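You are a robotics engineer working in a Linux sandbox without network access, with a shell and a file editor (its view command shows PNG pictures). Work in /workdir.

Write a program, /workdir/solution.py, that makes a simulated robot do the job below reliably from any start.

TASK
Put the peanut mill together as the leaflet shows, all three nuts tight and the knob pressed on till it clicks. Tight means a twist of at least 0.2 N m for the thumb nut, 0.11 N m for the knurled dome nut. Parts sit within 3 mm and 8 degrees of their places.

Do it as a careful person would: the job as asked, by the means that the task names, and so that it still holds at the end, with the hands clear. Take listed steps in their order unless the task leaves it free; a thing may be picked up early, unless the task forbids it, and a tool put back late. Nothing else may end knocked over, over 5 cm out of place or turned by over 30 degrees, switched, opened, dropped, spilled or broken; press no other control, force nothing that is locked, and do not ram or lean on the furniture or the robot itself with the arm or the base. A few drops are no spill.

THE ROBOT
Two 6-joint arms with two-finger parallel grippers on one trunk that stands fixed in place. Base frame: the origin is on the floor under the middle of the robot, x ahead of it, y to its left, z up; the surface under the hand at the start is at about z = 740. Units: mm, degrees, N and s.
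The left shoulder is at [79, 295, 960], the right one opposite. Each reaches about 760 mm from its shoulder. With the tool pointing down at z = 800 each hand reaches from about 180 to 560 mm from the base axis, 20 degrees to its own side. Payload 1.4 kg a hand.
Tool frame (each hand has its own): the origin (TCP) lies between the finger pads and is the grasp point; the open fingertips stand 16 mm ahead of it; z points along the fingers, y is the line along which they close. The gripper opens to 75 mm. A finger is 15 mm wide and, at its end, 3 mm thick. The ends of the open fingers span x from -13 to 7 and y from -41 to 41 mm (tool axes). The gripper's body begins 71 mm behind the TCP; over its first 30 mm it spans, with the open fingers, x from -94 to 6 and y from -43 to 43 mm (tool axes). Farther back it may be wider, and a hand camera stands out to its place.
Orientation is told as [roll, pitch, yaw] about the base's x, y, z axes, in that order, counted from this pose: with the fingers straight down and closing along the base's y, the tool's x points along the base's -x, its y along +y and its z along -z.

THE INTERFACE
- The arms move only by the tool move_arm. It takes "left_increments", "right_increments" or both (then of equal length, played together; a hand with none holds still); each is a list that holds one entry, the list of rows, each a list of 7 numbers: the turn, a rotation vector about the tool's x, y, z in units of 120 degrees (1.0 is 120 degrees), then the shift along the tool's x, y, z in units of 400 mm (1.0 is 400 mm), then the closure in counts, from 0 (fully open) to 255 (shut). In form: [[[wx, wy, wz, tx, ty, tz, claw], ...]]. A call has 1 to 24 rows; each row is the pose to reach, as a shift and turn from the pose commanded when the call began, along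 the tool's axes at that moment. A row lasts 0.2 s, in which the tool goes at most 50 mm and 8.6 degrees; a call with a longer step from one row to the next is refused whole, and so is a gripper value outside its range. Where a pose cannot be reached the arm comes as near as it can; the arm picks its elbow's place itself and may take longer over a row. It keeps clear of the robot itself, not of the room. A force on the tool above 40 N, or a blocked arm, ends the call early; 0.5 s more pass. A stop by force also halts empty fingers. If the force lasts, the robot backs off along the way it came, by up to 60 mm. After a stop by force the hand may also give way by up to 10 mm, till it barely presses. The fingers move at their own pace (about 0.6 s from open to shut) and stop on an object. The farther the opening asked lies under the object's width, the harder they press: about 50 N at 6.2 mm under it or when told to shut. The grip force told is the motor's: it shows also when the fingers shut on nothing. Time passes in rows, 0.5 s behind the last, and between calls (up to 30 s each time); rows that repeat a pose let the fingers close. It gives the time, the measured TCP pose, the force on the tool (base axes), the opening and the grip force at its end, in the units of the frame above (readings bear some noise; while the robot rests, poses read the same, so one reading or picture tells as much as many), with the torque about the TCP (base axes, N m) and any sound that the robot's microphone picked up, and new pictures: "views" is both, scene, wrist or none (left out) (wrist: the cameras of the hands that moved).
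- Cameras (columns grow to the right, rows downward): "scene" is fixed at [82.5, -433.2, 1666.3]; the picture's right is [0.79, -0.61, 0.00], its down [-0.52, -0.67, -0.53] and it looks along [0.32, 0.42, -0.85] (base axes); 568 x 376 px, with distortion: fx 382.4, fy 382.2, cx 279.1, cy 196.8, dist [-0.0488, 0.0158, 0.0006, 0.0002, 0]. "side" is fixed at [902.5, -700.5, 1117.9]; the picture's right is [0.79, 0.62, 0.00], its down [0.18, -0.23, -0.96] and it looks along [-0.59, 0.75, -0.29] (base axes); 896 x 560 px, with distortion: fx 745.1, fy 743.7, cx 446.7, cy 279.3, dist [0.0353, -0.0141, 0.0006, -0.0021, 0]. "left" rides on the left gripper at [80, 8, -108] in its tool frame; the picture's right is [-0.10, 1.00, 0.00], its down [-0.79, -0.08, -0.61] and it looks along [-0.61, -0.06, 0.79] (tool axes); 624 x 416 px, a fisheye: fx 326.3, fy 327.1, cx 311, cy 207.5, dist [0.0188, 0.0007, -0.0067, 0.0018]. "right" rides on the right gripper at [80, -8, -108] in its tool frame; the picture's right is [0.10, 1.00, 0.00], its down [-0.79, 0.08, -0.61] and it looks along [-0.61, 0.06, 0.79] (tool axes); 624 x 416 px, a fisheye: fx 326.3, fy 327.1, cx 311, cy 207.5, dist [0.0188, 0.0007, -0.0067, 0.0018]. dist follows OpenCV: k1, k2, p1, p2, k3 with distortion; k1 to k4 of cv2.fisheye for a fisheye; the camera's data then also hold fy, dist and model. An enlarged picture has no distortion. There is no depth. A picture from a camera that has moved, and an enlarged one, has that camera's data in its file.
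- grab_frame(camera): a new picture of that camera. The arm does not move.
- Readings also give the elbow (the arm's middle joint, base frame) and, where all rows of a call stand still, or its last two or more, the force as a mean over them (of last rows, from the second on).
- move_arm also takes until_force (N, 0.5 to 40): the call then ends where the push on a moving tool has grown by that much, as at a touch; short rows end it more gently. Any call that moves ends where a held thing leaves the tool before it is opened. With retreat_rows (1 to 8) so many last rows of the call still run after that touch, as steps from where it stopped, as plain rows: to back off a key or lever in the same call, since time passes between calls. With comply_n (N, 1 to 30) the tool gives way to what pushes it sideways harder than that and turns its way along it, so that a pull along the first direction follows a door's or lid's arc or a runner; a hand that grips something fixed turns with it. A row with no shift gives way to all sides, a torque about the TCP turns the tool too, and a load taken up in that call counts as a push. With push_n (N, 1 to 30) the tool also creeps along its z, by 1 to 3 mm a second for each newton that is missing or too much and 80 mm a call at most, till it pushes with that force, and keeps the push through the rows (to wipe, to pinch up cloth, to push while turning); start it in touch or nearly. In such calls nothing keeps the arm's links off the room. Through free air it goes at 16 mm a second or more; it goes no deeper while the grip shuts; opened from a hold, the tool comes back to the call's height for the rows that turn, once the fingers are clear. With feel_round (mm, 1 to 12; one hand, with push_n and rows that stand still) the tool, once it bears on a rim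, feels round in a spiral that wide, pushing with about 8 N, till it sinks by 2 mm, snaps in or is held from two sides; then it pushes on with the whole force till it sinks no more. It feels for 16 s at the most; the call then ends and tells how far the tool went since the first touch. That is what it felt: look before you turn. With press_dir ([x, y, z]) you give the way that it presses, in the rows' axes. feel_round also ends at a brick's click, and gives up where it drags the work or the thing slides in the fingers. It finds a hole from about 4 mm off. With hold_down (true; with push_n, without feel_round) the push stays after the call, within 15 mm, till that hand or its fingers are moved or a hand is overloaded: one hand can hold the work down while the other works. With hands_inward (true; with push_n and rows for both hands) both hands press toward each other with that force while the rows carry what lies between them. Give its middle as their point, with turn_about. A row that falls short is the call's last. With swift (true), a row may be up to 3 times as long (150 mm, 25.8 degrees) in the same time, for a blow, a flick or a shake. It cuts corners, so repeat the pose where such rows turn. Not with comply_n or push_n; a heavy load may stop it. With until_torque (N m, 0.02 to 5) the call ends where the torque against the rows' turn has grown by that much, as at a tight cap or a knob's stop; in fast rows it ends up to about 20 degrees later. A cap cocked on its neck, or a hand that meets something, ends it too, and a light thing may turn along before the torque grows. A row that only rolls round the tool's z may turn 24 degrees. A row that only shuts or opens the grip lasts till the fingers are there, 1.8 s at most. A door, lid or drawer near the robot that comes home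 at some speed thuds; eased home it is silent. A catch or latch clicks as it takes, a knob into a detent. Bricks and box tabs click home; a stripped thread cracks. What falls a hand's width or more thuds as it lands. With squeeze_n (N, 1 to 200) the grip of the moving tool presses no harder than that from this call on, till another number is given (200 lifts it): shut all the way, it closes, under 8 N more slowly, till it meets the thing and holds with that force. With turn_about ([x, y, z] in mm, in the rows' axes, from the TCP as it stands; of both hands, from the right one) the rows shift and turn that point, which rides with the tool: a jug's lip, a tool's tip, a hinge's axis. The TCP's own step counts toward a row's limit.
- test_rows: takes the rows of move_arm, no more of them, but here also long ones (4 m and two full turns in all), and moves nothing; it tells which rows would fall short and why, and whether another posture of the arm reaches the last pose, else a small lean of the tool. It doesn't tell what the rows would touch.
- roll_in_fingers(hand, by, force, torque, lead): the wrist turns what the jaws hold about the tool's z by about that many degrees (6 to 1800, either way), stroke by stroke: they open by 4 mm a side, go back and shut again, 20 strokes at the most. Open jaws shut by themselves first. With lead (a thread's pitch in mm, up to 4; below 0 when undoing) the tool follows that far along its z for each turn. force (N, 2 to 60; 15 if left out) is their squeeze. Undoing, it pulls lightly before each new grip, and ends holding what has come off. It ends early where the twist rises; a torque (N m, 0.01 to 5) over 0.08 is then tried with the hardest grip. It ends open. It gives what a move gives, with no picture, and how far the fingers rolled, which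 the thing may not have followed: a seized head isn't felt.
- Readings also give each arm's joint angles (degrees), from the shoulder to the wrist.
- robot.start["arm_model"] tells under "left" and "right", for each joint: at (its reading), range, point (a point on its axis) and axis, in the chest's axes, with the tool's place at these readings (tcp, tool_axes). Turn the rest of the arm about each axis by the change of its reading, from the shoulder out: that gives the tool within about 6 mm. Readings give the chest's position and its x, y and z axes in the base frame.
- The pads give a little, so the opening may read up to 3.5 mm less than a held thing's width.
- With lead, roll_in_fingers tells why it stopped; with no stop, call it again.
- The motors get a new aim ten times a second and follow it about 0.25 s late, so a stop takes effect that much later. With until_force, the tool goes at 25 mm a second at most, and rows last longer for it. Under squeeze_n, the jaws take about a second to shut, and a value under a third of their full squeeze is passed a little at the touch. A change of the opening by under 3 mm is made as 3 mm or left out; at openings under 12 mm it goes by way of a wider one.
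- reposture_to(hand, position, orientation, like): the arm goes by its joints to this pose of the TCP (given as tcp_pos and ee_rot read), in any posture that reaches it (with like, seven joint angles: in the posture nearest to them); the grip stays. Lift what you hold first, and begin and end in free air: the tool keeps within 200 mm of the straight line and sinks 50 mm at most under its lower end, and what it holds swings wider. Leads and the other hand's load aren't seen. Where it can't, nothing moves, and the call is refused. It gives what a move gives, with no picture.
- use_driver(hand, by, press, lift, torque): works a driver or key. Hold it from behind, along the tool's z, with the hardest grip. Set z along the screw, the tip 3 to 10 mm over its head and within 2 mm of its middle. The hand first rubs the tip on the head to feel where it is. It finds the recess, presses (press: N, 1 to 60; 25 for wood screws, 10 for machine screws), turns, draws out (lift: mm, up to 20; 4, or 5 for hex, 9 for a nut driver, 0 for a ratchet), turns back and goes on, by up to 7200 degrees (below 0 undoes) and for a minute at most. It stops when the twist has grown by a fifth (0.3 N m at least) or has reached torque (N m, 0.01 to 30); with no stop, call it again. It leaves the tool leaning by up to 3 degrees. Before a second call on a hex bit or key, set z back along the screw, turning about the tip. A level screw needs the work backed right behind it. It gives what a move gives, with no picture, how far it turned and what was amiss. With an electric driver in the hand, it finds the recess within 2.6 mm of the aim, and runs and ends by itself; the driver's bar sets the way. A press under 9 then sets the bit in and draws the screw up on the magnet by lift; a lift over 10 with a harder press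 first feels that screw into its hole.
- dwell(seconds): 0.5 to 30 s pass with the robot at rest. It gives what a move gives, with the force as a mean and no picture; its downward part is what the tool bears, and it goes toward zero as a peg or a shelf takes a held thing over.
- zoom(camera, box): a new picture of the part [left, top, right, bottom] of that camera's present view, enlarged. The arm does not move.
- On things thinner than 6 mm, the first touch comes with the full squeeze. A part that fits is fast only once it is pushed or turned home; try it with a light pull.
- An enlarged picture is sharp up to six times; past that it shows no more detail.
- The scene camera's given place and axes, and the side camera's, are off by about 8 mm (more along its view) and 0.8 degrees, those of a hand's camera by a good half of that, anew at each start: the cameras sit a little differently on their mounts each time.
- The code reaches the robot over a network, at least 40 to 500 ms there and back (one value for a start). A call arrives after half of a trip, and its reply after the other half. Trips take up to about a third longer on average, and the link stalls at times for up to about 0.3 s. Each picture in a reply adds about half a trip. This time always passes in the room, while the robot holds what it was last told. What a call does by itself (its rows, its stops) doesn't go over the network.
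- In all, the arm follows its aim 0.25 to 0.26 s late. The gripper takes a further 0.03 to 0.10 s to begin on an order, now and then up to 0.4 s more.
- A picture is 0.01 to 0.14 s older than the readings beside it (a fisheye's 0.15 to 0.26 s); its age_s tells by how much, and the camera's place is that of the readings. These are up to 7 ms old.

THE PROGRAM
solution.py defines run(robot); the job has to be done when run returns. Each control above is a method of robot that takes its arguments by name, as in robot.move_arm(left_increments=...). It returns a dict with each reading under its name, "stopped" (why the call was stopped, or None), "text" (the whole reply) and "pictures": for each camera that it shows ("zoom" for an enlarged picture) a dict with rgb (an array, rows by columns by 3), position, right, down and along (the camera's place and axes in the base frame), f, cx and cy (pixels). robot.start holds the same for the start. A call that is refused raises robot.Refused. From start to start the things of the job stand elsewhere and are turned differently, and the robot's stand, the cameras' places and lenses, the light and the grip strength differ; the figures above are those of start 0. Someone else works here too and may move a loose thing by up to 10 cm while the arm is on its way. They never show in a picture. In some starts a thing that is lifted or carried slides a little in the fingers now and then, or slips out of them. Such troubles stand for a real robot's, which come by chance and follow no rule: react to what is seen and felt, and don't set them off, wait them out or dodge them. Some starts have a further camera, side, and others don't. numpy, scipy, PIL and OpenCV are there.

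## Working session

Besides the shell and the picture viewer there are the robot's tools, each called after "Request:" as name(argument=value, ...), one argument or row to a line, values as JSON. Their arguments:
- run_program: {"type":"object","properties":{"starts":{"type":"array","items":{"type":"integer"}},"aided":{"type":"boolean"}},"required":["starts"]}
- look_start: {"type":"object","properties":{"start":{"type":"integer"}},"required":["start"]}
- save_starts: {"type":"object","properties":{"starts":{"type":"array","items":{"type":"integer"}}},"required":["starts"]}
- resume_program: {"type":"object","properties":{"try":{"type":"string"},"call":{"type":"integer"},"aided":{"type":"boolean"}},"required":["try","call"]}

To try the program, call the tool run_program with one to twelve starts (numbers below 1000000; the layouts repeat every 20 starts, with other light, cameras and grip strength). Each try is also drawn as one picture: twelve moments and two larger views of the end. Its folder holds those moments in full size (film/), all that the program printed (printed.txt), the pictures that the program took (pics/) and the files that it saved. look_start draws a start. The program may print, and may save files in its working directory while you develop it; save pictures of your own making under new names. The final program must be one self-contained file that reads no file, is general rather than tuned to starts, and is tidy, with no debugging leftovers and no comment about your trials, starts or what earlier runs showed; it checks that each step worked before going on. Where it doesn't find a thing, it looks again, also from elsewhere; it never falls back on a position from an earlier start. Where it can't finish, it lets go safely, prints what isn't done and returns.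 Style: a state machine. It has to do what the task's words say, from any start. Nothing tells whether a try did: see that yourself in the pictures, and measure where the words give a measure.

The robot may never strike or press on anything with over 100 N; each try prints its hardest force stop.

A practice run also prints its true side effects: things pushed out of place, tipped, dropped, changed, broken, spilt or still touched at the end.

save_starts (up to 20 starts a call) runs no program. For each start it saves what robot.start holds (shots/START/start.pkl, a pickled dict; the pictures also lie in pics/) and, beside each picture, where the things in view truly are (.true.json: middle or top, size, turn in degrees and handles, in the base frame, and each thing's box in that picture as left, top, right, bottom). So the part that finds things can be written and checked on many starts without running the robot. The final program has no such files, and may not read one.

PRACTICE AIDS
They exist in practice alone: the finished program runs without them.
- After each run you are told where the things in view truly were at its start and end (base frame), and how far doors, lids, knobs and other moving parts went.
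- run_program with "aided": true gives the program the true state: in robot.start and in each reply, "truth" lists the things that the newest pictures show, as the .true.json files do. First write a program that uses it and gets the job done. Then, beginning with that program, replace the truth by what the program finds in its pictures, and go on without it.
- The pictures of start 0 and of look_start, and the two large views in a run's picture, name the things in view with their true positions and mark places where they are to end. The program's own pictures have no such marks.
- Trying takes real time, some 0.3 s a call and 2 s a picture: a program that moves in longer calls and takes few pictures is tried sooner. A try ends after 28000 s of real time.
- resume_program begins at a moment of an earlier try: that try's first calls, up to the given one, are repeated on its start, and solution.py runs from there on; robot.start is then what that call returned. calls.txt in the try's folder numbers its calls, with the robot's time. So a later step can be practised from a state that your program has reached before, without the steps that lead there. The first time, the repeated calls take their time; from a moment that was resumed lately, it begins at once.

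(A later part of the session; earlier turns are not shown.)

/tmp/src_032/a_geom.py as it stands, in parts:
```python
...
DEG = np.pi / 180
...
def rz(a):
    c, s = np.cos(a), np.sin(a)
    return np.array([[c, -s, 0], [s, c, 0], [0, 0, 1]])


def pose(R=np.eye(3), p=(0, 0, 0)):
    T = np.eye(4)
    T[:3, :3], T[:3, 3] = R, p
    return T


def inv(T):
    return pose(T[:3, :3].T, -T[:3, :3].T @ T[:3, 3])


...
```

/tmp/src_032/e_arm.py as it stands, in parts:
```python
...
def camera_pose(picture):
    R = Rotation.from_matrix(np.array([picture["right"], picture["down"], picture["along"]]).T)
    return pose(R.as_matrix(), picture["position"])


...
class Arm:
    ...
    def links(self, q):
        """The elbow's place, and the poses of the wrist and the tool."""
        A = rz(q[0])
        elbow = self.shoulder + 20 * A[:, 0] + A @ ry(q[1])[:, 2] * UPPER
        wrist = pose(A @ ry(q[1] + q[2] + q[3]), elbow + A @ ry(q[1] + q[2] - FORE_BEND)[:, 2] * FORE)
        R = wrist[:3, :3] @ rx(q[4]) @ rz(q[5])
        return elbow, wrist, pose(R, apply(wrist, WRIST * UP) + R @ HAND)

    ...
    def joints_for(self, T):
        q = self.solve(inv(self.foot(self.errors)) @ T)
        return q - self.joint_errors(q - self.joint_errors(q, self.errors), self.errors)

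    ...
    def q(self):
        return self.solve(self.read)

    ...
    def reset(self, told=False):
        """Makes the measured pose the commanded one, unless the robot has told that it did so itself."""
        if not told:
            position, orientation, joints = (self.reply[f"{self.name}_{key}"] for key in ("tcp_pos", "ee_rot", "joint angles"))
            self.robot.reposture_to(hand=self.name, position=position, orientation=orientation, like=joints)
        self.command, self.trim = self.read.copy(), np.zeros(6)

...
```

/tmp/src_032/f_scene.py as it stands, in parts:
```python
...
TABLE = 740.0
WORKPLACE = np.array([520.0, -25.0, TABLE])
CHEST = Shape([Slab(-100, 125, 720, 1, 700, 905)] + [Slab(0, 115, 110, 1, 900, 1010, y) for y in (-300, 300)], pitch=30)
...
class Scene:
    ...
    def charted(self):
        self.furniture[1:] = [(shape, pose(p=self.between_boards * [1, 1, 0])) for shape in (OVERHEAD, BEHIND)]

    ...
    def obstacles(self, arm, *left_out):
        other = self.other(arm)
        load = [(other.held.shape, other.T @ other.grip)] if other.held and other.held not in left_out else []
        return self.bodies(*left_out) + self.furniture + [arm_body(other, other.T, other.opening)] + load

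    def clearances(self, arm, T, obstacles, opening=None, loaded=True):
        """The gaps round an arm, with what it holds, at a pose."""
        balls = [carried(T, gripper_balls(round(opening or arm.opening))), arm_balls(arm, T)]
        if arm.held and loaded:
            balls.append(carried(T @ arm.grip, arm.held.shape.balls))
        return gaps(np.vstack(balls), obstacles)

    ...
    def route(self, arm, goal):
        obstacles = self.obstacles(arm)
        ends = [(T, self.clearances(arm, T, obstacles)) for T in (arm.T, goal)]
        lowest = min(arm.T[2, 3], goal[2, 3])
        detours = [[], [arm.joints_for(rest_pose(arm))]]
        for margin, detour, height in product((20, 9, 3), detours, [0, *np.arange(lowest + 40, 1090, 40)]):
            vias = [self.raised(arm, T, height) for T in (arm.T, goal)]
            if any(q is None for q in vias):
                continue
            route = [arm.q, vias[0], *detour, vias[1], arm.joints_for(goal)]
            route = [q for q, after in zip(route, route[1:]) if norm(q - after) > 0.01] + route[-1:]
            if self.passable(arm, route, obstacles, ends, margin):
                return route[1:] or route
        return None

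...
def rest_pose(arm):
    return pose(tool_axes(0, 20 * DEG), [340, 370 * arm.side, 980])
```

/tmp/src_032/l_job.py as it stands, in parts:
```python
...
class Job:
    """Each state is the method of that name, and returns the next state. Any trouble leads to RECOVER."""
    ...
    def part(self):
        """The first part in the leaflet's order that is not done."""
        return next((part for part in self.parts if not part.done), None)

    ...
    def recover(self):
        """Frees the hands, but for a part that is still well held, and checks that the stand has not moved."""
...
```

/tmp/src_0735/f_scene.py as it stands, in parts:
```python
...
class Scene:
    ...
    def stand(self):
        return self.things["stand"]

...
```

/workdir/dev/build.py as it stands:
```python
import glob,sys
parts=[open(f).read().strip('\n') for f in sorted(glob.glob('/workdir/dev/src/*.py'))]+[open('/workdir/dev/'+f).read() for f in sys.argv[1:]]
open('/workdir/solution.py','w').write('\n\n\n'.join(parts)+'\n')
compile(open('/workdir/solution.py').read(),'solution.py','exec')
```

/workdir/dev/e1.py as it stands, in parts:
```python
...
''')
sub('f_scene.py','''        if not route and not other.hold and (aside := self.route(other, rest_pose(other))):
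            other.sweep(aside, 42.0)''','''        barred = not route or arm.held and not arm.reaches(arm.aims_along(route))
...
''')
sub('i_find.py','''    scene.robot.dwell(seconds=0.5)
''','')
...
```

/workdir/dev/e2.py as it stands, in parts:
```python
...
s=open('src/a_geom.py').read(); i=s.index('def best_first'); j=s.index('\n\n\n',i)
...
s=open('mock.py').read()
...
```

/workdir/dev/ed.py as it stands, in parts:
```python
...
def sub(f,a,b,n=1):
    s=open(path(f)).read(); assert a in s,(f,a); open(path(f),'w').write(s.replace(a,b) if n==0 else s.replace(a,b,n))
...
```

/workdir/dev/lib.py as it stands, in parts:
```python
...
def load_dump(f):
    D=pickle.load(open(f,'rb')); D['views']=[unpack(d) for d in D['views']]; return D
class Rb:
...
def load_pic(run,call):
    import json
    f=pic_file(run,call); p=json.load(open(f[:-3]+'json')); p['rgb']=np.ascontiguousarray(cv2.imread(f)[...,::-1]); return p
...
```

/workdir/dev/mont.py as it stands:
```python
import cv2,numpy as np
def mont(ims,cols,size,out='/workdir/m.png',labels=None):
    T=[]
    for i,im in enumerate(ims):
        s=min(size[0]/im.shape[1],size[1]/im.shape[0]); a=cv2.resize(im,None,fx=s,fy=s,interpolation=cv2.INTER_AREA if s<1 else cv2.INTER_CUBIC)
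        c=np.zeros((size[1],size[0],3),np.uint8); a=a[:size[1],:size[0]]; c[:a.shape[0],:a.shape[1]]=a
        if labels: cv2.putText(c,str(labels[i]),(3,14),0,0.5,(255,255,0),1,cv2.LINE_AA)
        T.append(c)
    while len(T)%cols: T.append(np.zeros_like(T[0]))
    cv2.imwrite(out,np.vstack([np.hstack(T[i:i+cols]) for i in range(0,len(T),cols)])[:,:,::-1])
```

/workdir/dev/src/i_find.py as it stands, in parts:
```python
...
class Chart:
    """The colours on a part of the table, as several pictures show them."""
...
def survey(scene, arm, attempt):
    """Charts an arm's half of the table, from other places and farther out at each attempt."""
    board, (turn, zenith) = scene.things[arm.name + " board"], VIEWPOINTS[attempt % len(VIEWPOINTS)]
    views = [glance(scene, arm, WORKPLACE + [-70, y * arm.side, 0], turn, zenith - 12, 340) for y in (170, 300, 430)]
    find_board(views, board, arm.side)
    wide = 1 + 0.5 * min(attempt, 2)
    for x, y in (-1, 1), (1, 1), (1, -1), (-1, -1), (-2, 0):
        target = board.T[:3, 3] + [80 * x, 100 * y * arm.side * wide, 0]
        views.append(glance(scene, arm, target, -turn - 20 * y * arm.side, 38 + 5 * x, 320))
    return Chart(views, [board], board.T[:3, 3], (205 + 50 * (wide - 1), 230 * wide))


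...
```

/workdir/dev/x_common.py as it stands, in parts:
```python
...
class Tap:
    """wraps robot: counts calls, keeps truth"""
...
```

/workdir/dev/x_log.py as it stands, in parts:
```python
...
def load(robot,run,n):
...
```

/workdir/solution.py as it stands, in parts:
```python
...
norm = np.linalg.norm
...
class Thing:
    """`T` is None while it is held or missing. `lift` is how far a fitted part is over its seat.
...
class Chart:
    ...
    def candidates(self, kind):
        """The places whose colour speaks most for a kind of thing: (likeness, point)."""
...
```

```bash
cd /workdir/dev; python3 - <<'E'
from ed import *
sub('i_find.py','''    return Chart(views, [board], board.T[:3, 3], (205 + 50 * (wide - 1), 230 * wide))''','''    depth = 160 + 40 * wide
    return Chart(views, [board], board.T[:3, 3] + [depth - TABLE_EDGE, 0, 0], (depth, 230 * wide))''')
sub('f_scene.py','''WORKPLACE = ''','''TABLE_EDGE = 195.0  # how far in front of the boards' middles the table ends
WORKPLACE = ''')
E
(R='030*' timeout 200 python3 t23.py shaft > /tmp/t23.txt 2>&1 &); tail -32 ../runs/032_start150/calls.txt | tr '\n' ';'; echo; cat > t31.py <<'E'
from lib import *
V,point,things,x,E=pickle.load(open('/tmp/sh330.pkl','rb'))
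R=Rb(); R.start=pickle.load(open('/workdir/shots/150/start.pkl','rb')); sc=Scene(R)
for n,T in things.items(): sc.things[n].T=T
for a,e in zip(sc.arms,E): a.errors=e
a,b=sc.arms; a.mount=V[0][2]; b.read=b.links(b.joints_for(rest_pose(b)))[2]
r='032_start150'; C=[int(l.split()[0]) for l in open(f'/workdir/runs/{r}/calls.txt') if 'zoom' in l or 'grab' in l]
for c in [c for c in C if 296<c<335]+C[-8:]:
    a.read=camera_pose(load_pic(r,c))@inv(a.told_mount); o=sc.obstacles(a)
    print(c,a.T[:3,3].round(),(a.q/DEG).round(),sc.clearances(a,a.T,o)[-4:].round(),sc.route(a,rest_pose(a)) is not None)
E
python3 t31.py; python3 show.py 1 900 640 ../runs/032_start150/film.png
```

```text
438 809.3 s move_arm;439 810.5 s dwell;440 810.8 s grab_frame;441 812.9 s move_arm;442 814.2 s dwell;443 814.4 s grab_frame;444 816.3 s move_arm;445 817.6 s dwell;446 817.9 s grab_frame;447 823.0 s move_arm;448 824.3 s dwell;449 824.5 s grab_frame;450 826.6 s move_arm;451 827.9 s dwell;452 828.1 s grab_frame;453 831.5 s move_arm;454 833.7 s dwell;455 834.0 s grab_frame;456 836.1 s move_arm;457 837.4 s dwell;458 837.7 s grab_frame;459 840.2 s move_arm;460 841.4 s dwell;461 841.6 s grab_frame;462 846.8 s move_arm;463 848.0 s dwell;464 848.2 s zoom;465 849.7 s move_arm;466 851.1 s move_arm;467 852.5 s move_arm;468 853.9 s move_arm;469 855.1 s move_arm;
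299 [197. 424. 914.] [ 55. -28. 142.  52.  27.  60.] [31. 38. 32. 40.] True
302 [252. 304. 916.] [-12. -25. 140.  53. -29. -63.] [40. 40. 34. 40.] True
305 [210.  78. 915.] [-60. -16. 136.  33. -16. -27.] [40. 40. 32. 40.] True
308 [325. 142. 914.] [-21.   4. 117.  50.  30.  70.] [40. 40. 32. 40.] True
311 [300. 237. 915.] [ -3.  -7. 127.  55.  30.  78.] [40. 40. 33. 40.] True
315 [192. 118. 915.] [-64. -20. 137.  47. -27. -56.] [40. 40. 33. 40.] True
320 [359. -68. 951.] [ -58.   64.   14.  112.  -35. -118.] [40. 40. 40. 40.] True
324 [334. 143. 922.] [-31.   2. 116.  43. -12. -29.] [40. 40. 40. 40.] True
327 [342. 235. 921.] [-15.  -3. 122.  43. -13. -30.] [40. 40. 38. 40.] True
330 [359. 334. 921.] [  4.  -1. 120.  43. -13. -30.] [40. 40. 38. 40.] True
333 [418. 439. 922.] [21. 24. 88. 56. -2. -3.] [40. 32. 40. 40.] True
443 [407. 294. 948.] [-3. 25. 82. 73.  1. 24.] [40. 40. 40. 40.] True
446 [403. 408. 949.] [15. 27. 77. 74.  0. 23.] [40. 40. 40. 40.] True
449 [426. 423. 920.] [ 19.  25.  87.  58.  -5. -19.] [40. 40. 38. 40.] True
452 [523. 433. 930.] [16. 38. 66. 55. -2. -2.] [40. 40. 40. 40.] True
455 [519.  58. 931.] [-29.  52.  41.  69. -13. -31.] [40. 40. 40. 40.] True
458 [412.  55. 919.] [-34.  35.  71.  66. -10. -46.] [40. 40. 37. 40.] True
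461 [348. 254. 926.] [ -7.   8. 107.  59.  -4. -23.] [40. 40. 40. 40.] True
464 [142. 491. 909.] [ 88. -28. 147.  43.  40.  62.] [40. 37. 40. 40.] False
```

View /workdir/m.png

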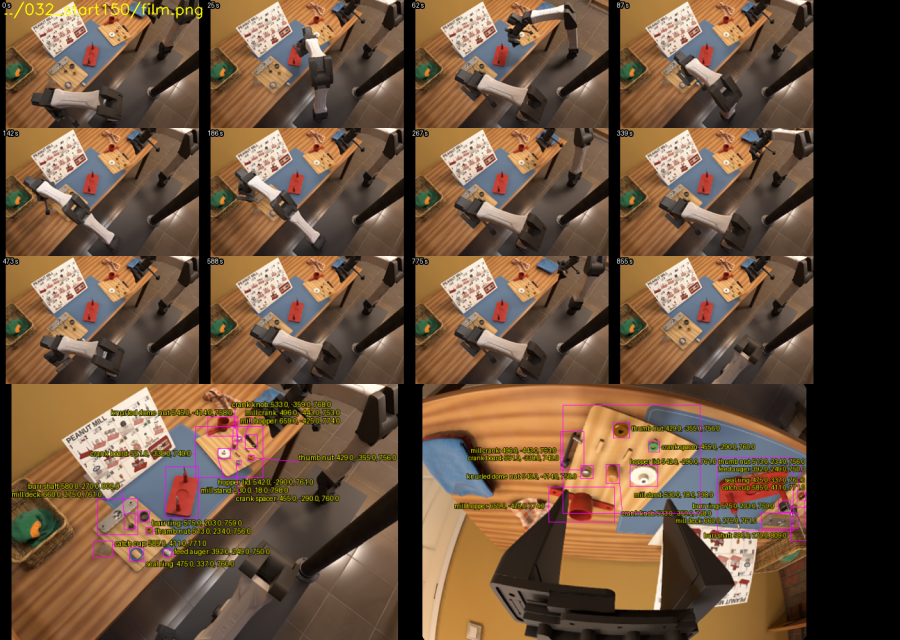

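```bash
cd /workdir/dev; python3 - <<'E'
from ed import *
sub('f_scene.py','''        detours = [[], [arm.joints_for(rest_pose(arm))]]
        for margin, detour, height in product((20, 9, 3), detours, [0, *np.arange(lowest + 40, 1090, 40)]):''','''        at_rest, facing_ahead = arm.joints_for(rest_pose(arm)), np.r_[0, arm.q[1:]]
        ways = [*product((20, 9, 3), ([], [at_rest])), (3, [facing_ahead])]
        for (margin, detour), height in product(ways, [0, *np.arange(lowest + 40, 1090, 40)]):''')
E
python3 t31.py | tail -1; cat /tmp/t23.txt | cut -c1-150 | tail -14; sed -n '503,516p' ../runs/032_start154/calls.txt | tr '\n' ';'
cat > x_seal.py <<'E'
STOP=lambda j,n: j.attempt>3 or j.part.name=='hopper'
def run(robot):
    global JOB
    try:
        Tap(robot); C=pickle.load(open('/workdir/dev/cal154.pkl','rb'))
        TAP.start={**robot.start,'pictures':{h:{**c[3],'rgb':np.zeros((416,624,3),np.uint8)} for h,c in zip(('left','right'),C)}}
        JOB=Job(TAP); sc=JOB.scene; JOB.calibrated=JOB.positioned=True
        S=pickle.load(open('/workdir/runs/027_start114/state_515.pkl','rb'))
        for name,d in S['things'].items(): vars(sc.things[name]).update(d)
        M=pose(rz(95*DEG),[413,-102,740])@inv(sc.stand.T)
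        for t in sc.mill: t.T=M@t.T
        for a,c in zip(sc.arms,C): a.errors,a.mount,a.told_mount=c[:3]; a.reset()
        sc.charted(); s=sc.things['seal']; s.T=None; s.brought=True
        JOB.setbacks[JOB.step]=1; JOB.recover(); JOB.run()
    except SystemExit: pass
    except Exception: print(''.join(traceback.format_exc().splitlines(True)[-7:]))
E
python3 build.py x_common.py x_stop.py x_log.py x_seal.py; grep -n "START" x_common.py | head
```

```text
464 [142. 491. 909.] [ 88. -28. 147.  43.  40.  62.] [40. 37. 40. 40.] True
shaft: 91/71 88/67 89/65 89/68 90/66 88/66 92/69 88/71 89/69 90/64 91/70 90/69 
503 836.3 s zoom;504 838.1 s move_arm;505 841.4 s move_arm;506 842.4 s move_arm;507 843.4 s move_arm;508 844.4 s move_arm;509 846.0 s move_arm;510 848.2 s move_arm;511 851.0 s move_arm;512 854.9 s move_arm;513 857.2 s move_arm;514 858.3 s dwell;515 858.4 s zoom;516 862.2 s move_arm;4:START=int(os.getcwd().split('start')[-1].split('_')[0]) if 'start' in os.getcwd() else -1
```

Request:
resume_program(
  try="032_start154",
  call=512,
  aided=true,
)

```text
start 154: the program ran to its end; ended at 909 s after 45 calls; force stops 0; side effects: none; picture: runs/035_start154/film.png
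truly, at the start (base frame, mm): mill stand middle [474.0, -214.0, 798.0], turned 4.0 degrees; catch cup middle [445.0, 253.0, 776.0], turned 97.0 degrees; mill deck middle [562.0, 129.0, 761.0], turned 103.0 degrees; burr ring middle [475.0, 103.0, 759.0], turned -90.0 degrees; burr shaft middle [480.0, 170.0, 809.0], turned -90.0 degrees; feed auger middle [420.0, 74.0, 764.0], turned 11.0 degrees; seal ring middle [375.0, 237.0, 760.0], turned -90.0 degrees; mill hopper middle [557.0, -425.0, 774.0], turned -90.0 degrees; hopper lid middle [422.0, -340.0, 761.0], turned 170.0 degrees; crank spacer middle [355.0, -405.0, 760.0], turned -90.0 degrees; mill crank middle [474.0, -432.0, 760.0], turned 96.0 degrees; thumb nut middle [312.0, 248.0, 751.0], turned 53.0 degrees; thumb nut middle [311.0, -331.0, 751.0], turned -38.0 degrees; knurled dome nut middle [388.0, -590.0, 749.0], turned 160.0 degrees; crank knob middle [458.0, -510.0, 768.0], turned -102.0 degrees; crank board middle [460.0, -425.0, 749.0], turned -90.0 degrees
truly, at the end (base frame, mm): mill stand middle [413.0, -100.0, 798.0], turned -85.0 degrees; catch cup middle [413.0, -101.0, 778.0], turned 90.0 degrees; mill deck middle [413.0, -101.0, 822.0], turned 95.0 degrees; burr ring middle [413.0, -102.0, 830.0], turned -159.0 degrees; burr shaft middle [414.0, -101.0, 870.0], turned -129.0 degrees; feed auger middle [414.0, -101.0, 853.0], turned 11.0 degrees; seal ring middle [414.0, -102.0, 832.0], turned -159.0 degrees; mill hopper middle [557.0, -425.0, 774.0], turned -90.0 degrees; hopper lid middle [422.0, -340.0, 761.0], turned 170.0 degrees; crank spacer middle [355.0, -405.0, 760.0], turned -90.0 degrees; mill crank middle [474.0, -432.0, 760.0], turned 96.0 degrees; thumb nut middle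 [312.0, 248.0, 751.0], turned 53.0 degrees; thumb nut middle [311.0, -331.0, 751.0], turned -38.0 degrees; knurled dome nut middle [388.0, -590.0, 749.0], turned 160.0 degrees; crank knob middle [458.0, -510.0, 768.0], turned -102.0 degrees; burr board middle [460.0, 175.0, 749.0], turned -90.0 degrees
```

```bash
cd /workdir; D=$(ls -d runs/033*); cut -c1-200 $D/notes.log | head -60; ls $D | grep jpg
```

```text
ls: cannot access 'runs/033*': No such file or directory
cut: /notes.log: No such file or directory
```

```bash
cd /workdir/dev; grep -h "TROUBLE\|==\|DONE\|grip\|plan" ../runs/035_start154/notes.log | cut -c1-130; python3 build.py x_common.py x_stop.py x_log.py; (timeout 110 python3 mock.py 30 2>&1 | tail -3 | cut -c1-160 > /tmp/mk.txt) & cat > t31.py <<'E'
from lib import *
# the narrowed chart still offers the parts at the table's edge and the far hopper
for f,kind,wide in [('031_start123/0081_survey_left','auger',1),('031_start123/0106_survey_left','auger',1.5),('030_start136/0535_survey_right','hopper',1.5),('031_start127/0082_survey_left','auger',1)]:
    D=load_dump(f'/workdir/runs/{f}.pkl'); n=f.split('_')[-1]+' board'; b=Thing(n); b.T=D['things'][n]; depth=160+40*wide
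    c=Chart(D['views'],[b],b.T[:3,3]+[depth-TABLE_EDGE,0,0],(depth,230*wide)); t=np.array(D['truth'][kind]['centre'])
    print(f,[k for k,(l,p) in enumerate(c.candidates(kind)) if norm((p-t)[:2])<25])
E
python3 t31.py; wait; cat /tmp/mk.txt; python3 build.py; cd ..; python3 -c "import solution;print(solution.run)"; grep -c -i "truth\|pickle\|open(\|imwrite" solution.py; diff dev/solution_032.py solution.py | grep '^>' ; cp solution.py dev/solution_036.py
```

```text
# 2 == RECOVER seal t 856 cpu 2
# 5 == FIND seal t 860 cpu 2
# 13 == PICK seal t 868 cpu 3
# 13 plan seal left score 3.5 open 70.3 tilt 55 q [-36.  39. 100. -10.  42.  11.] rest 3 
# 22 grip seal 52.5
# 22 == INSERT seal t 887 cpu 7
# 43 == CHECK seal t 908 cpu 9
# 45 == FASTEN seal t 908 cpu 9
# 45 DONE seal [414, -102, 832] yaw -159 tilt 0 z [830, 834]
031_start123/0081_survey_left [8]
031_start123/0106_survey_left [4]
030_start136/0535_survey_right []
031_start127/0082_survey_left [0]
The mill is assembled.
calls 1188 cpu 75 MB 177
mock 30 sim 1967 pics 241 cpu 75
<function run at 0x7f8696730860>
0
> TABLE_EDGE = 195.0  # how far in front of the boards' middles the table ends
>         at_rest, facing_ahead = arm.joints_for(rest_pose(arm)), np.r_[0, arm.q[1:]]
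>         ways = [*product((20, 9, 3), ([], [at_rest])), (3, [facing_ahead])]
>         for (margin, detour), height in product(ways, [0, *np.arange(lowest + 40, 1090, 40)]):
>     "seal": [Hold(54.3, 2, (4, 12.5), shut=46)],
>     *spans, height = np.ptp(apply(poses[0], shape.creases[0]), axis=0)
>     reach = 14 + 0.3 * max(spans)
>     return search(views, shape, poses, (reach, reach, 12), grain, down=height < 90)
>     depth = 160 + 40 * wide
>     return Chart(views, [board], board.T[:3, 3] + [depth - TABLE_EDGE, 0, 0], (depth, 230 * wide))
>     return thing.brought and norm(offset[:2]) < 13 and offset[2] < SEATS[thing.name].hover
```

```bash
cd /workdir/dev; python3 - <<'E'
from lib import *
D=load_dump('/workdir/runs/030_start136/0535_survey_right.pkl'); b=Thing('right board'); b.T=D['things']['right board']; print(b.T[:3,3],D['truth']['hopper']['centre'],pickle.load(open('/workdir/runs/030_start136/0541_measure_hopper.pkl','rb'))['point'])
for depth in (220,230,240,260):
    c=Chart(D['views'],[b],b.T[:3,3]+[depth-TABLE_EDGE,0,0],(depth,345)); print(depth,[(round(float(l),2),p[:2].round().tolist()) for l,p in c.candidates('hopper')[:3]])
E
```

```text
[ 551.18 -340.67  740.  ] [780.0, -320.0, 765.0] [ 753.18 -336.67  756.  ]
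220 [(0.31, [758.0, -333.0]), (0.19, [444.0, -105.0]), (0.02, [784.0, -85.0])]
230 [(0.33, [766.0, -331.0]), (0.18, [444.0, -105.0]), (0.02, [784.0, -83.0])]
240 [(0.35, [770.0, -329.0]), (0.18, [442.0, -103.0]), (0.03, [790.0, -75.0])]
260 [(0.35, [772.0, -329.0]), (0.18, [442.0, -103.0]), (0.03, [818.0, -41.0])]
```

Request:
run_program(
  starts=[160,161,162,165,167,170,174,175],
)

```text
start 160: the program ran to its end; ended at 2515 s after 1410 calls; force stops 0; side effects: none; picture: runs/036_start160/film.png
truly, at the start (base frame, mm): mill stand middle [440.0, -6.0, 798.0], turned 48.0 degrees; catch cup middle [404.0, 483.0, 767.0], turned -3.0 degrees; mill deck middle [560.0, 325.0, 761.0], turned -90.0 degrees; burr ring middle [475.0, 253.0, 759.0], turned -90.0 degrees; burr shaft middle [480.0, 320.0, 809.0], turned -90.0 degrees; feed auger middle [338.0, 299.0, 764.0], turned -79.0 degrees; seal ring middle [375.0, 387.0, 760.0], turned -90.0 degrees; mill hopper middle [557.0, -314.0, 774.0], turned 66.0 degrees; hopper lid middle [439.0, -218.0, 761.0], turned -88.0 degrees; crank spacer middle [331.0, -261.0, 760.0], turned -88.0 degrees; mill crank middle [384.0, -399.0, 752.0], turned -2.0 degrees; thumb nut middle [431.0, 325.0, 756.0], turned -33.0 degrees; thumb nut middle [334.0, -163.0, 752.0], turned 99.0 degrees; knurled dome nut middle [432.0, -338.0, 758.0], turned 89.0 degrees; crank knob middle [408.0, -290.0, 768.0], turned -97.0 degrees; burr board middle [460.0, 325.0, 749.0], turned -90.0 degrees
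truly, at the end (base frame, mm): mill stand middle [426.0, -11.0, 798.0], turned 85.0 degrees; catch cup middle [426.0, -11.0, 778.0], turned -83.0 degrees; mill deck middle [425.0, -10.0, 822.0], turned -95.0 degrees; burr ring middle [426.0, -10.0, 830.0], turned -140.0 degrees; burr shaft middle [426.0, -10.0, 871.0], turned 145.0 degrees; feed auger middle [425.0, -11.0, 853.0], turned 83.0 degrees; seal ring middle [425.0, -10.0, 832.0], turned -110.0 degrees; mill hopper middle [427.0, -11.0, 860.0], turned 85.0 degrees; hopper lid middle [426.0, -11.0, 891.0], turned -106.0 degrees; crank spacer middle [426.0, -11.0, 906.0], turned -32.0 degrees; mill crank middle [428.0, 24.0, 918.0], turned 86.0 degrees; thumb nut middle [432.0, 64.0, 848.0], turned -91.0 degrees; thumb nut middle [420.0, -85.0, 848.0], turned -23.0 degrees; knurled dome nut middle [426.0, -10.0, 930.0], turned -36.0 degrees; crank knob middle [431.0, 59.0, 928.0], turned 12.0 degrees; burr board middle [460.0, 325.0, 749.0], turned -90.0 degrees
PICK: the ring is not where it was
The mill is assembled.

start 161: the program ran to its end; ended at 2586 s after 1359 calls; force stops 0; side effects: none; picture: runs/036_start161/film.png
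truly, at the start (base frame, mm): mill stand middle [482.0, 93.0, 798.0], turned -134.0 degrees; catch cup middle [508.0, 520.0, 767.0], turned -15.0 degrees; mill deck middle [610.0, 375.0, 761.0], turned -90.0 degrees; burr ring middle [478.0, 342.0, 759.0], turned -108.0 degrees; burr shaft middle [530.0, 370.0, 809.0], turned -90.0 degrees; feed auger middle [405.0, 315.0, 764.0], turned 28.0 degrees; seal ring middle [425.0, 437.0, 760.0], turned -90.0 degrees; mill hopper middle [607.0, -225.0, 774.0], turned -90.0 degrees; hopper lid middle [488.0, -186.0, 761.0], turned -132.0 degrees; crank spacer middle [405.0, -205.0, 760.0], turned -90.0 degrees; mill crank middle [418.0, -283.0, 760.0], turned 41.0 degrees; thumb nut middle [487.0, 276.0, 756.0], turned 169.0 degrees; thumb nut middle [376.0, -136.0, 756.0], turned 78.0 degrees; knurled dome nut middle [607.0, -409.0, 749.0], turned 89.0 degrees; crank knob middle [558.0, -368.0, 759.0], turned -44.0 degrees; burr board middle [510.0, 375.0, 749.0], turned -90.0 degrees
truly, at the end (base frame, mm): mill stand middle [409.0, 47.0, 798.0], turned -97.0 degrees; catch cup middle [409.0, 46.0, 778.0], turned -65.0 degrees; mill deck middle [408.0, 47.0, 822.0], turned -97.0 degrees; burr ring middle [409.0, 47.0, 830.0], turned -177.0 degrees; burr shaft middle [409.0, 46.0, 871.0], turned 24.0 degrees; feed auger middle [409.0, 46.0, 853.0], turned -156.0 degrees; seal ring middle [409.0, 47.0, 832.0], turned -157.0 degrees; mill hopper middle [409.0, 47.0, 860.0], turned -97.0 degrees; hopper lid middle [409.0, 46.0, 891.0], turned -99.0 degrees; crank spacer middle [409.0, 46.0, 906.0], turned -98.0 degrees; mill crank middle [405.0, 12.0, 918.0], turned -96.0 degrees; thumb nut middle [418.0, 121.0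, 848.0], turned 118.0 degrees; thumb nut middle [400.0, -28.0, 848.0], turned 59.0 degrees; knurled dome nut middle [409.0, 46.0, 930.0], turned -32.0 degrees; crank knob middle [402.0, -23.0, 927.0], turned -5.0 degrees; burr board middle [510.0, 375.0, 749.0], turned -90.0 degrees
The mill is assembled.

start 162: the program ran to its end; ended at 3002 s after 1458 calls; force stops 0; side effects: none; picture: runs/036_start162/film.png
truly, at the start (base frame, mm): mill stand middle [587.0, -16.0, 798.0], turned -97.0 degrees; catch cup middle [526.0, 450.0, 767.0], turned 56.0 degrees; mill deck middle [726.0, 266.0, 761.0], turned 108.0 degrees; burr ring middle [459.0, 268.0, 756.0], turned 149.0 degrees; burr shaft middle [630.0, 270.0, 809.0], turned -90.0 degrees; feed auger middle [568.0, 133.0, 750.0], turned 5.0 degrees; seal ring middle [525.0, 337.0, 760.0], turned -90.0 degrees; mill hopper middle [749.0, -388.0, 774.0], turned -55.0 degrees; hopper lid middle [601.0, -238.0, 761.0], turned -26.0 degrees; crank spacer middle [505.0, -305.0, 760.0], turned -90.0 degrees; mill crank middle [508.0, -453.0, 758.0], turned -125.0 degrees; thumb nut middle [575.0, 257.0, 756.0], turned -176.0 degrees; thumb nut middle [494.0, -241.0, 756.0], turned -45.0 degrees; knurled dome nut middle [619.0, -448.0, 753.0], turned 10.0 degrees; crank knob middle [555.0, -379.0, 768.0], turned 77.0 degrees; crank board middle [610.0, -325.0, 749.0], turned -90.0 degrees
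truly, at the end (base frame, mm): mill stand middle [508.0, -5.0, 798.0], turned -91.0 degrees; catch cup middle [508.0, -5.0, 778.0], turned 15.0 degrees; mill deck middle [507.0, -5.0, 822.0], turned 90.0 degrees; burr ring middle [508.0, -5.0, 830.0], turned 58.0 degrees; burr shaft middle [508.0, -4.0, 871.0], turned 150.0 degrees; feed auger middle [508.0, -5.0, 853.0], turned 95.0 degrees; seal ring middle [507.0, -5.0, 832.0], turned -129.0 degrees; mill hopper middle [508.0, -5.0, 860.0], turned -91.0 degrees; hopper lid middle [507.0, -4.0, 891.0], turned -8.0 degrees; crank spacer middle [508.0, -4.0, 906.0], turned -24.0 degrees; mill crank middle [507.0, 30.0, 918.0], turned 90.0 degrees; thumb nut middle [509.0, 70.0, 848.0], turned 142.0 degrees; thumb nut middle [507.0, -80.0, 848.0], turned -58.0 degrees; knurled dome nut middle [508.0, -4.0, 930.0], turned -23.0 degrees; crank knob middle [507.0, 65.0, 927.0], turned 147.0 degrees; crank board middle [610.0, -325.0, 749.0], turned -90.0 degrees
The mill is assembled.

start 165: the program ran to its end; ended at 2796 s after 1464 calls; force stops 0; side effects: none; picture: runs/036_start165/film.png
truly, at the start (base frame, mm): mill stand middle [578.0, -9.0, 798.0], turned -4.0 degrees; catch cup middle [551.0, 422.0, 767.0], turned -158.0 degrees; mill deck middle [681.0, 219.0, 761.0], turned -67.0 degrees; burr ring middle [567.0, 159.0, 757.0], turned -111.0 degrees; burr shaft middle [580.0, 270.0, 809.0], turned -90.0 degrees; feed auger middle [529.0, 254.0, 764.0], turned 106.0 degrees; seal ring middle [475.0, 337.0, 760.0], turned -90.0 degrees; mill hopper middle [657.0, -325.0, 774.0], turned -90.0 degrees; hopper lid middle [565.0, -265.0, 761.0], turned -90.0 degrees;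 crank spacer middle [455.0, -305.0, 760.0], turned -90.0 degrees; mill crank middle [563.0, -487.0, 751.0], turned -58.0 degrees; thumb nut middle [454.0, 224.0, 756.0], turned 58.0 degrees; thumb nut middle [440.0, -207.0, 751.0], turned 13.0 degrees; knurled dome nut middle [573.0, -361.0, 758.0], turned -180.0 degrees; crank knob middle [493.0, -513.0, 759.0], turned 8.0 degrees; burr board middle [560.0, 275.0, 749.0], turned -90.0 degrees
truly, at the end (base frame, mm): mill stand middle [451.0, -33.0, 798.0], turned -82.0 degrees; catch cup middle [451.0, -33.0, 778.0], turned 138.0 degrees; mill deck middle [450.0, -32.0, 822.0], turned -82.0 degrees; burr ring middle [451.0, -33.0, 830.0], turned -123.0 degrees; burr shaft middle [451.0, -32.0, 871.0], turned -143.0 degrees; feed auger middle [451.0, -32.0, 853.0], turned 58.0 degrees; seal ring middle [451.0, -32.0, 832.0], turned -126.0 degrees; mill hopper middle [451.0, -33.0, 860.0], turned -82.0 degrees; hopper lid middle [451.0, -32.0, 891.0], turned -59.0 degrees; crank spacer middle [451.0, -32.0, 906.0], turned -58.0 degrees; mill crank middle [446.0, 2.0, 918.0], turned 98.0 degrees; thumb nut middle [440.0, 42.0, 848.0], turned 14.0 degrees; thumb nut middle [461.0, -107.0, 848.0], turned -29.0 degrees; knurled dome nut middle [451.0, -32.0, 930.0], turned 128.0 degrees; crank knob middle [441.0, 36.0, 928.0], turned 76.0 degrees; crank board middle [560.0, -325.0, 749.0], turned -90.0 degrees
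The mill is assembled.

start 167: the program ran to its end; ended at 3055 s after 1587 calls; force stops 0; side effects: none; picture: runs/036_start167/film.png
truly, at the start (base frame, mm): mill stand middle [530.0, -101.0, 798.0], turned 34.0 degrees; catch cup middle [419.0, 393.0, 767.0], turned 162.0 degrees; mill deck middle [602.0, 284.0, 761.0], turned 161.0 degrees; burr ring middle [312.0, 165.0, 757.0], turned -126.0 degrees; burr shaft middle [480.0, 220.0, 809.0], turned -90.0 degrees; feed auger middle [619.0, 200.0, 750.0], turned 92.0 degrees; seal ring middle [375.0, 287.0, 760.0], turned -90.0 degrees; mill hopper middle [578.0, -403.0, 774.0], turned -96.0 degrees; hopper lid middle [487.0, -340.0, 761.0], turned -81.0 degrees; crank spacer middle [355.0, -355.0, 760.0], turned -90.0 degrees; mill crank middle [400.0, -421.0, 769.0], turned -90.0 degrees; thumb nut middle [453.0, 161.0, 756.0], turned -133.0 degrees; thumb nut middle [310.0, -429.0, 750.0], turned 69.0 degrees; knurled dome nut middle [458.0, -494.0, 753.0], turned 31.0 degrees; crank knob middle [426.0, -552.0, 759.0], turned -121.0 degrees; burr board middle [460.0, 225.0, 749.0], turned -90.0 degrees
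truly, at the end (base frame, mm): mill stand middle [396.0, -31.0, 798.0], turned 89.0 degrees; catch cup middle [396.0, -31.0, 778.0], turned 103.0 degrees; mill deck middle [396.0, -31.0, 822.0], turned 89.0 degrees; burr ring middle [395.0, -31.0, 830.0], turned -57.0 degrees; burr shaft middle [396.0, -31.0, 871.0], turned 90.0 degrees; feed auger middle [395.0, -31.0, 853.0], turned 75.0 degrees; seal ring middle [395.0, -30.0, 832.0], turned -162.0 degrees; mill hopper middle [395.0, -32.0, 860.0], turned -91.0 degrees; hopper lid middle [396.0, -31.0, 891.0], turned -26.0 degrees; crank spacer middle [396.0, -31.0, 906.0], turned -102.0 degrees; mill crank middle [396.0, 3.0, 918.0], turned 90.0 degrees; thumb nut middle [397.0, 44.0, 848.0], turned -168.0 degrees; thumb nut middle [395.0, -106.0, 848.0], turned -36.0 degrees; knurled dome nut middle [396.0, -31.0, 930.0], turned 5.0 degrees; crank knob middle [396.0, 38.0, 928.0], turned -47.0 degrees; crank board middle [460.0, -375.0, 749.0], turned -90.0 degrees
FIND: not found: dome
INSERT: the left arm stopped: out of reach
The mill is assembled.

start 170: the program ran to its end; ended at 3044 s after 1667 calls; force stops 0; side effects: none; picture: runs/036_start170/film.png
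truly, at the start (base frame, mm): mill stand middle [530.0, 18.0, 798.0], turned -59.0 degrees; catch cup middle [585.0, 411.0, 771.0], turned -85.0 degrees; mill deck middle [660.0, 275.0, 761.0], turned -90.0 degrees; burr ring middle [575.0, 203.0, 759.0], turned -90.0 degrees; burr shaft middle [580.0, 270.0, 809.0], turned -90.0 degrees; feed auger middle [392.0, 249.0, 750.0], turned 96.0 degrees; seal ring middle [475.0, 337.0, 760.0], turned -90.0 degrees; mill hopper middle [659.0, -425.0, 774.0], turned -109.0 degrees; hopper lid middle [542.0, -290.0, 761.0], turned -11.0 degrees; crank spacer middle [455.0, -290.0, 760.0], turned -105.0 degrees; mill crank middle [496.0, -443.0, 753.0], turned 162.0 degrees; thumb nut middle [513.0, 234.0, 756.0], turned 89.0 degrees; thumb nut middle [429.0, -355.0, 756.0], turned -44.0 degrees; knurled dome nut middle [545.0, -414.0, 758.0], turned -105.0 degrees; crank knob middle [533.0, -359.0, 768.0], turned 33.0 degrees; crank board middle [551.0, -338.0, 749.0], turned -105.0 degrees
truly, at the end (base frame, mm): mill stand middle [450.0, -26.0, 798.0], turned -86.0 degrees; catch cup middle [451.0, -26.0, 778.0], turned -142.0 degrees; mill deck middle [450.0, -25.0, 822.0], turned -86.0 degrees; burr ring middle [450.0, -25.0, 830.0], turned -146.0 degrees; burr shaft middle [451.0, -25.0, 871.0], turned -87.0 degrees; feed auger middle [450.0, -25.0, 853.0], turned 70.0 degrees; seal ring middle [449.0, -25.0, 832.0], turned -123.0 degrees; mill hopper middle [451.0, -26.0, 860.0], turned -87.0 degrees; hopper lid middle [451.0, -25.0, 891.0], turned 27.0 degrees; crank spacer middle [451.0, -25.0, 906.0], turned -83.0 degrees; mill crank middle [450.0, 10.0, 918.0], turned 93.0 degrees; thumb nut middle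 [445.0, 49.0, 848.0], turned 52.0 degrees; thumb nut middle [455.0, -100.0, 848.0], turned -35.0 degrees; knurled dome nut middle [452.0, -24.0, 930.0], turned 26.0 degrees; crank knob middle [448.0, 45.0, 928.0], turned 87.0 degrees; crank board middle [551.0, -338.0, 749.0], turned -105.0 degrees
INSERT: the seal does not go onto its seat
INSERT: the seal does not go onto its seat
INSERT: the seal does not go onto its seat
The mill is assembled.

start 174: the program ran to its end; ended at 2891 s after 1398 calls; force stops 0; side effects: none; picture: runs/036_start174/film.png
truly, at the start (base frame, mm): mill stand middle [474.0, -214.0, 798.0], turned 4.0 degrees; catch cup middle [445.0, 253.0, 776.0], turned 97.0 degrees; mill deck middle [562.0, 129.0, 761.0], turned 103.0 degrees; burr ring middle [475.0, 103.0, 759.0], turned -90.0 degrees; burr shaft middle [480.0, 170.0, 809.0], turned -90.0 degrees; feed auger middle [420.0, 74.0, 764.0], turned 11.0 degrees; seal ring middle [375.0, 237.0, 760.0], turned -90.0 degrees; mill hopper middle [557.0, -425.0, 774.0], turned -90.0 degrees; hopper lid middle [422.0, -340.0, 761.0], turned 170.0 degrees; crank spacer middle [355.0, -405.0, 760.0], turned -90.0 degrees; mill crank middle [474.0, -432.0, 760.0], turned 96.0 degrees; thumb nut middle [312.0, 248.0, 751.0], turned 53.0 degrees; thumb nut middle [311.0, -331.0, 751.0], turned -38.0 degrees; knurled dome nut middle [388.0, -590.0, 749.0], turned 160.0 degrees; crank knob middle [458.0, -510.0, 768.0], turned -102.0 degrees; crank board middle [460.0, -425.0, 749.0], turned -90.0 degrees
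truly, at the end (base frame, mm): mill stand middle [411.0, -100.0, 798.0], turned -85.0 degrees; catch cup middle [411.0, -100.0, 778.0], turned 88.0 degrees; mill deck middle [410.0, -100.0, 822.0], turned 95.0 degrees; burr ring middle [410.0, -100.0, 830.0], turned -157.0 degrees; burr shaft middle [410.0, -99.0, 871.0], turned 36.0 degrees; feed auger middle [410.0, -100.0, 853.0], turned -173.0 degrees; seal ring middle [410.0, -101.0, 832.0], turned -157.0 degrees; mill hopper middle [410.0, -100.0, 860.0], turned -85.0 degrees; hopper lid middle [410.0, -99.0, 891.0], turned 158.0 degrees; crank spacer middle [410.0, -99.0, 906.0], turned -87.0 degrees; mill crank middle [407.0, -64.0, 918.0], turned 96.0 degrees; thumb nut middle [404.0, -25.0, 848.0], turned 85.0 degrees; thumb nut middle [417.0, -174.0, 848.0], turned -132.0 degrees; knurled dome nut middle [410.0, -98.0, 930.0], turned 101.0 degrees; crank knob middle [403.0, -30.0, 927.0], turned -48.0 degrees; crank board middle [460.0, -425.0, 749.0], turned -90.0 degrees
The mill is assembled.

start 175: the program ran to its end; ended at 2701 s after 1452 calls; force stops 0; side effects: none; picture: runs/036_start175/film.png
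truly, at the start (base frame, mm): mill stand middle [566.0, 26.0, 798.0], turned 178.0 degrees; catch cup middle [426.0, 479.0, 767.0], turned -117.0 degrees; mill deck middle [660.0, 325.0, 761.0], turned -90.0 degrees; burr ring middle [525.0, 279.0, 759.0], turned 179.0 degrees; burr shaft middle [580.0, 320.0, 809.0], turned -90.0 degrees; feed auger middle [445.0, 297.0, 764.0], turned 8.0 degrees; seal ring middle [475.0, 387.0, 760.0], turned -90.0 degrees; mill hopper middle [675.0, -301.0, 774.0], turned -98.0 degrees; hopper lid middle [465.0, -168.0, 761.0], turned -81.0 degrees; crank spacer middle [455.0, -255.0, 760.0], turned -90.0 degrees; mill crank middle [500.0, -321.0, 769.0], turned -90.0 degrees; thumb nut middle [428.0, 248.0, 756.0], turned -148.0 degrees; thumb nut middle [442.0, -371.0, 756.0], turned 31.0 degrees; knurled dome nut middle [651.0, -467.0, 749.0], turned -159.0 degrees; crank knob middle [595.0, -416.0, 759.0], turned -40.0 degrees; burr board middle [560.0, 325.0, 749.0], turned -90.0 degrees
truly, at the end (base frame, mm): mill stand middle [450.0, -13.0, 798.0], turned 99.0 degrees; catch cup middle [451.0, -13.0, 778.0], turned -177.0 degrees; mill deck middle [450.0, -13.0, 822.0], turned -81.0 degrees; burr ring middle [450.0, -13.0, 830.0], turned 100.0 degrees; burr shaft middle [450.0, -12.0, 871.0], turned 99.0 degrees; feed auger middle [450.0, -12.0, 853.0], turned -117.0 degrees; seal ring middle [451.0, -14.0, 832.0], turned -147.0 degrees; mill hopper middle [451.0, -13.0, 860.0], turned -81.0 degrees; hopper lid middle [450.0, -12.0, 891.0], turned -58.0 degrees; crank spacer middle [450.0, -12.0, 906.0], turned -93.0 degrees; mill crank middle [445.0, 22.0, 918.0], turned 99.0 degrees; thumb nut middle [438.0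, 61.0, 848.0], turned 167.0 degrees; thumb nut middle [462.0, -87.0, 848.0], turned 46.0 degrees; knurled dome nut middle [451.0, -11.0, 930.0], turned 155.0 degrees; crank knob middle [440.0, 57.0, 927.0], turned 27.0 degrees; burr board middle [560.0, 325.0, 749.0], turned -90.0 degrees
PICK: the ring is not where it was
INSERT: the right arm stopped: out of reach
The mill is assembled.
```

```bash
cd /workdir; cmp solution.py dev/solution_036.py && cmp solution.py runs/036_start175/solution.py && echo "same file as tested"; python3 - <<'E'
import cv2,glob,numpy as np
ims=[]
for f in sorted(glob.glob('runs/036_*/film.png'))+['runs/032_start158/film.png','runs/032_start159/film.png']:
    im=cv2.imread(f); h,w=im.shape[:2]; c=cv2.resize(im[int(.6*h):,:w//2],(480,304),interpolation=cv2.INTER_AREA); cv2.putText(c,f[14:17],(6,296),0,0.8,(0,255,0),2); ims.append(c)
ims+=[0*ims[0]]*2
cv2.imwrite('ends.png',np.vstack([np.hstack(ims[i:i+4]) for i in (0,4,8)]))
E
```

```text
same file as tested
```

View /workdir/ends.png

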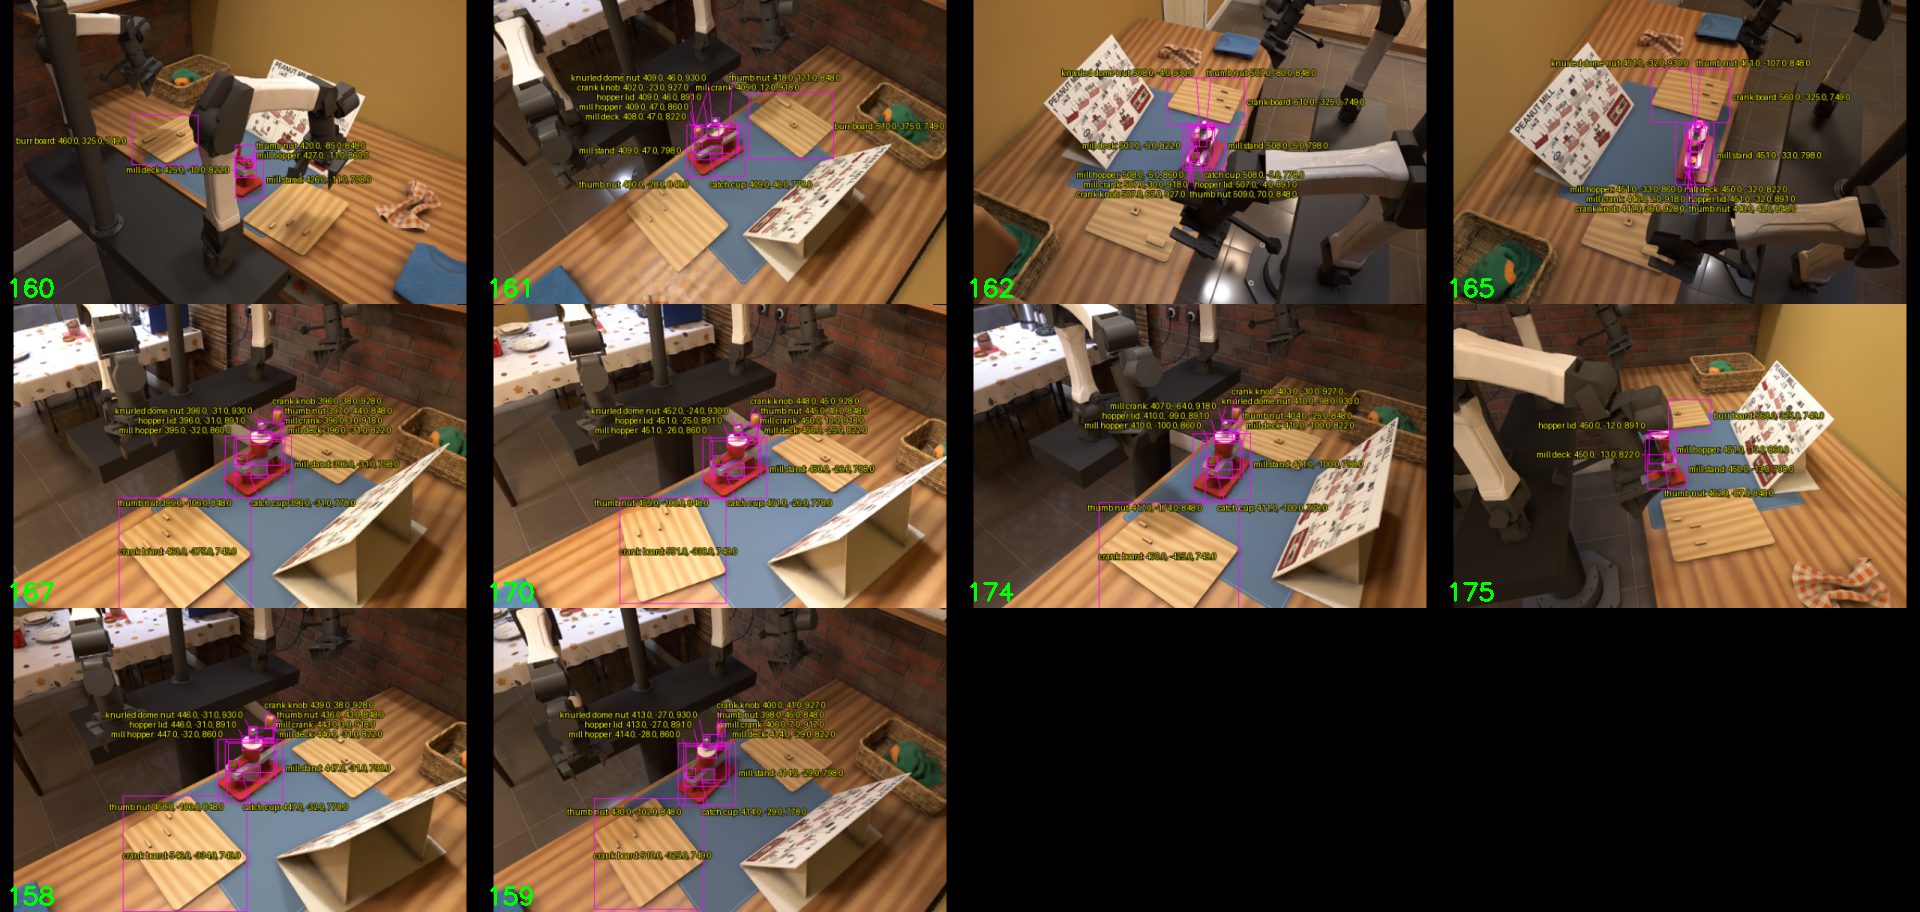

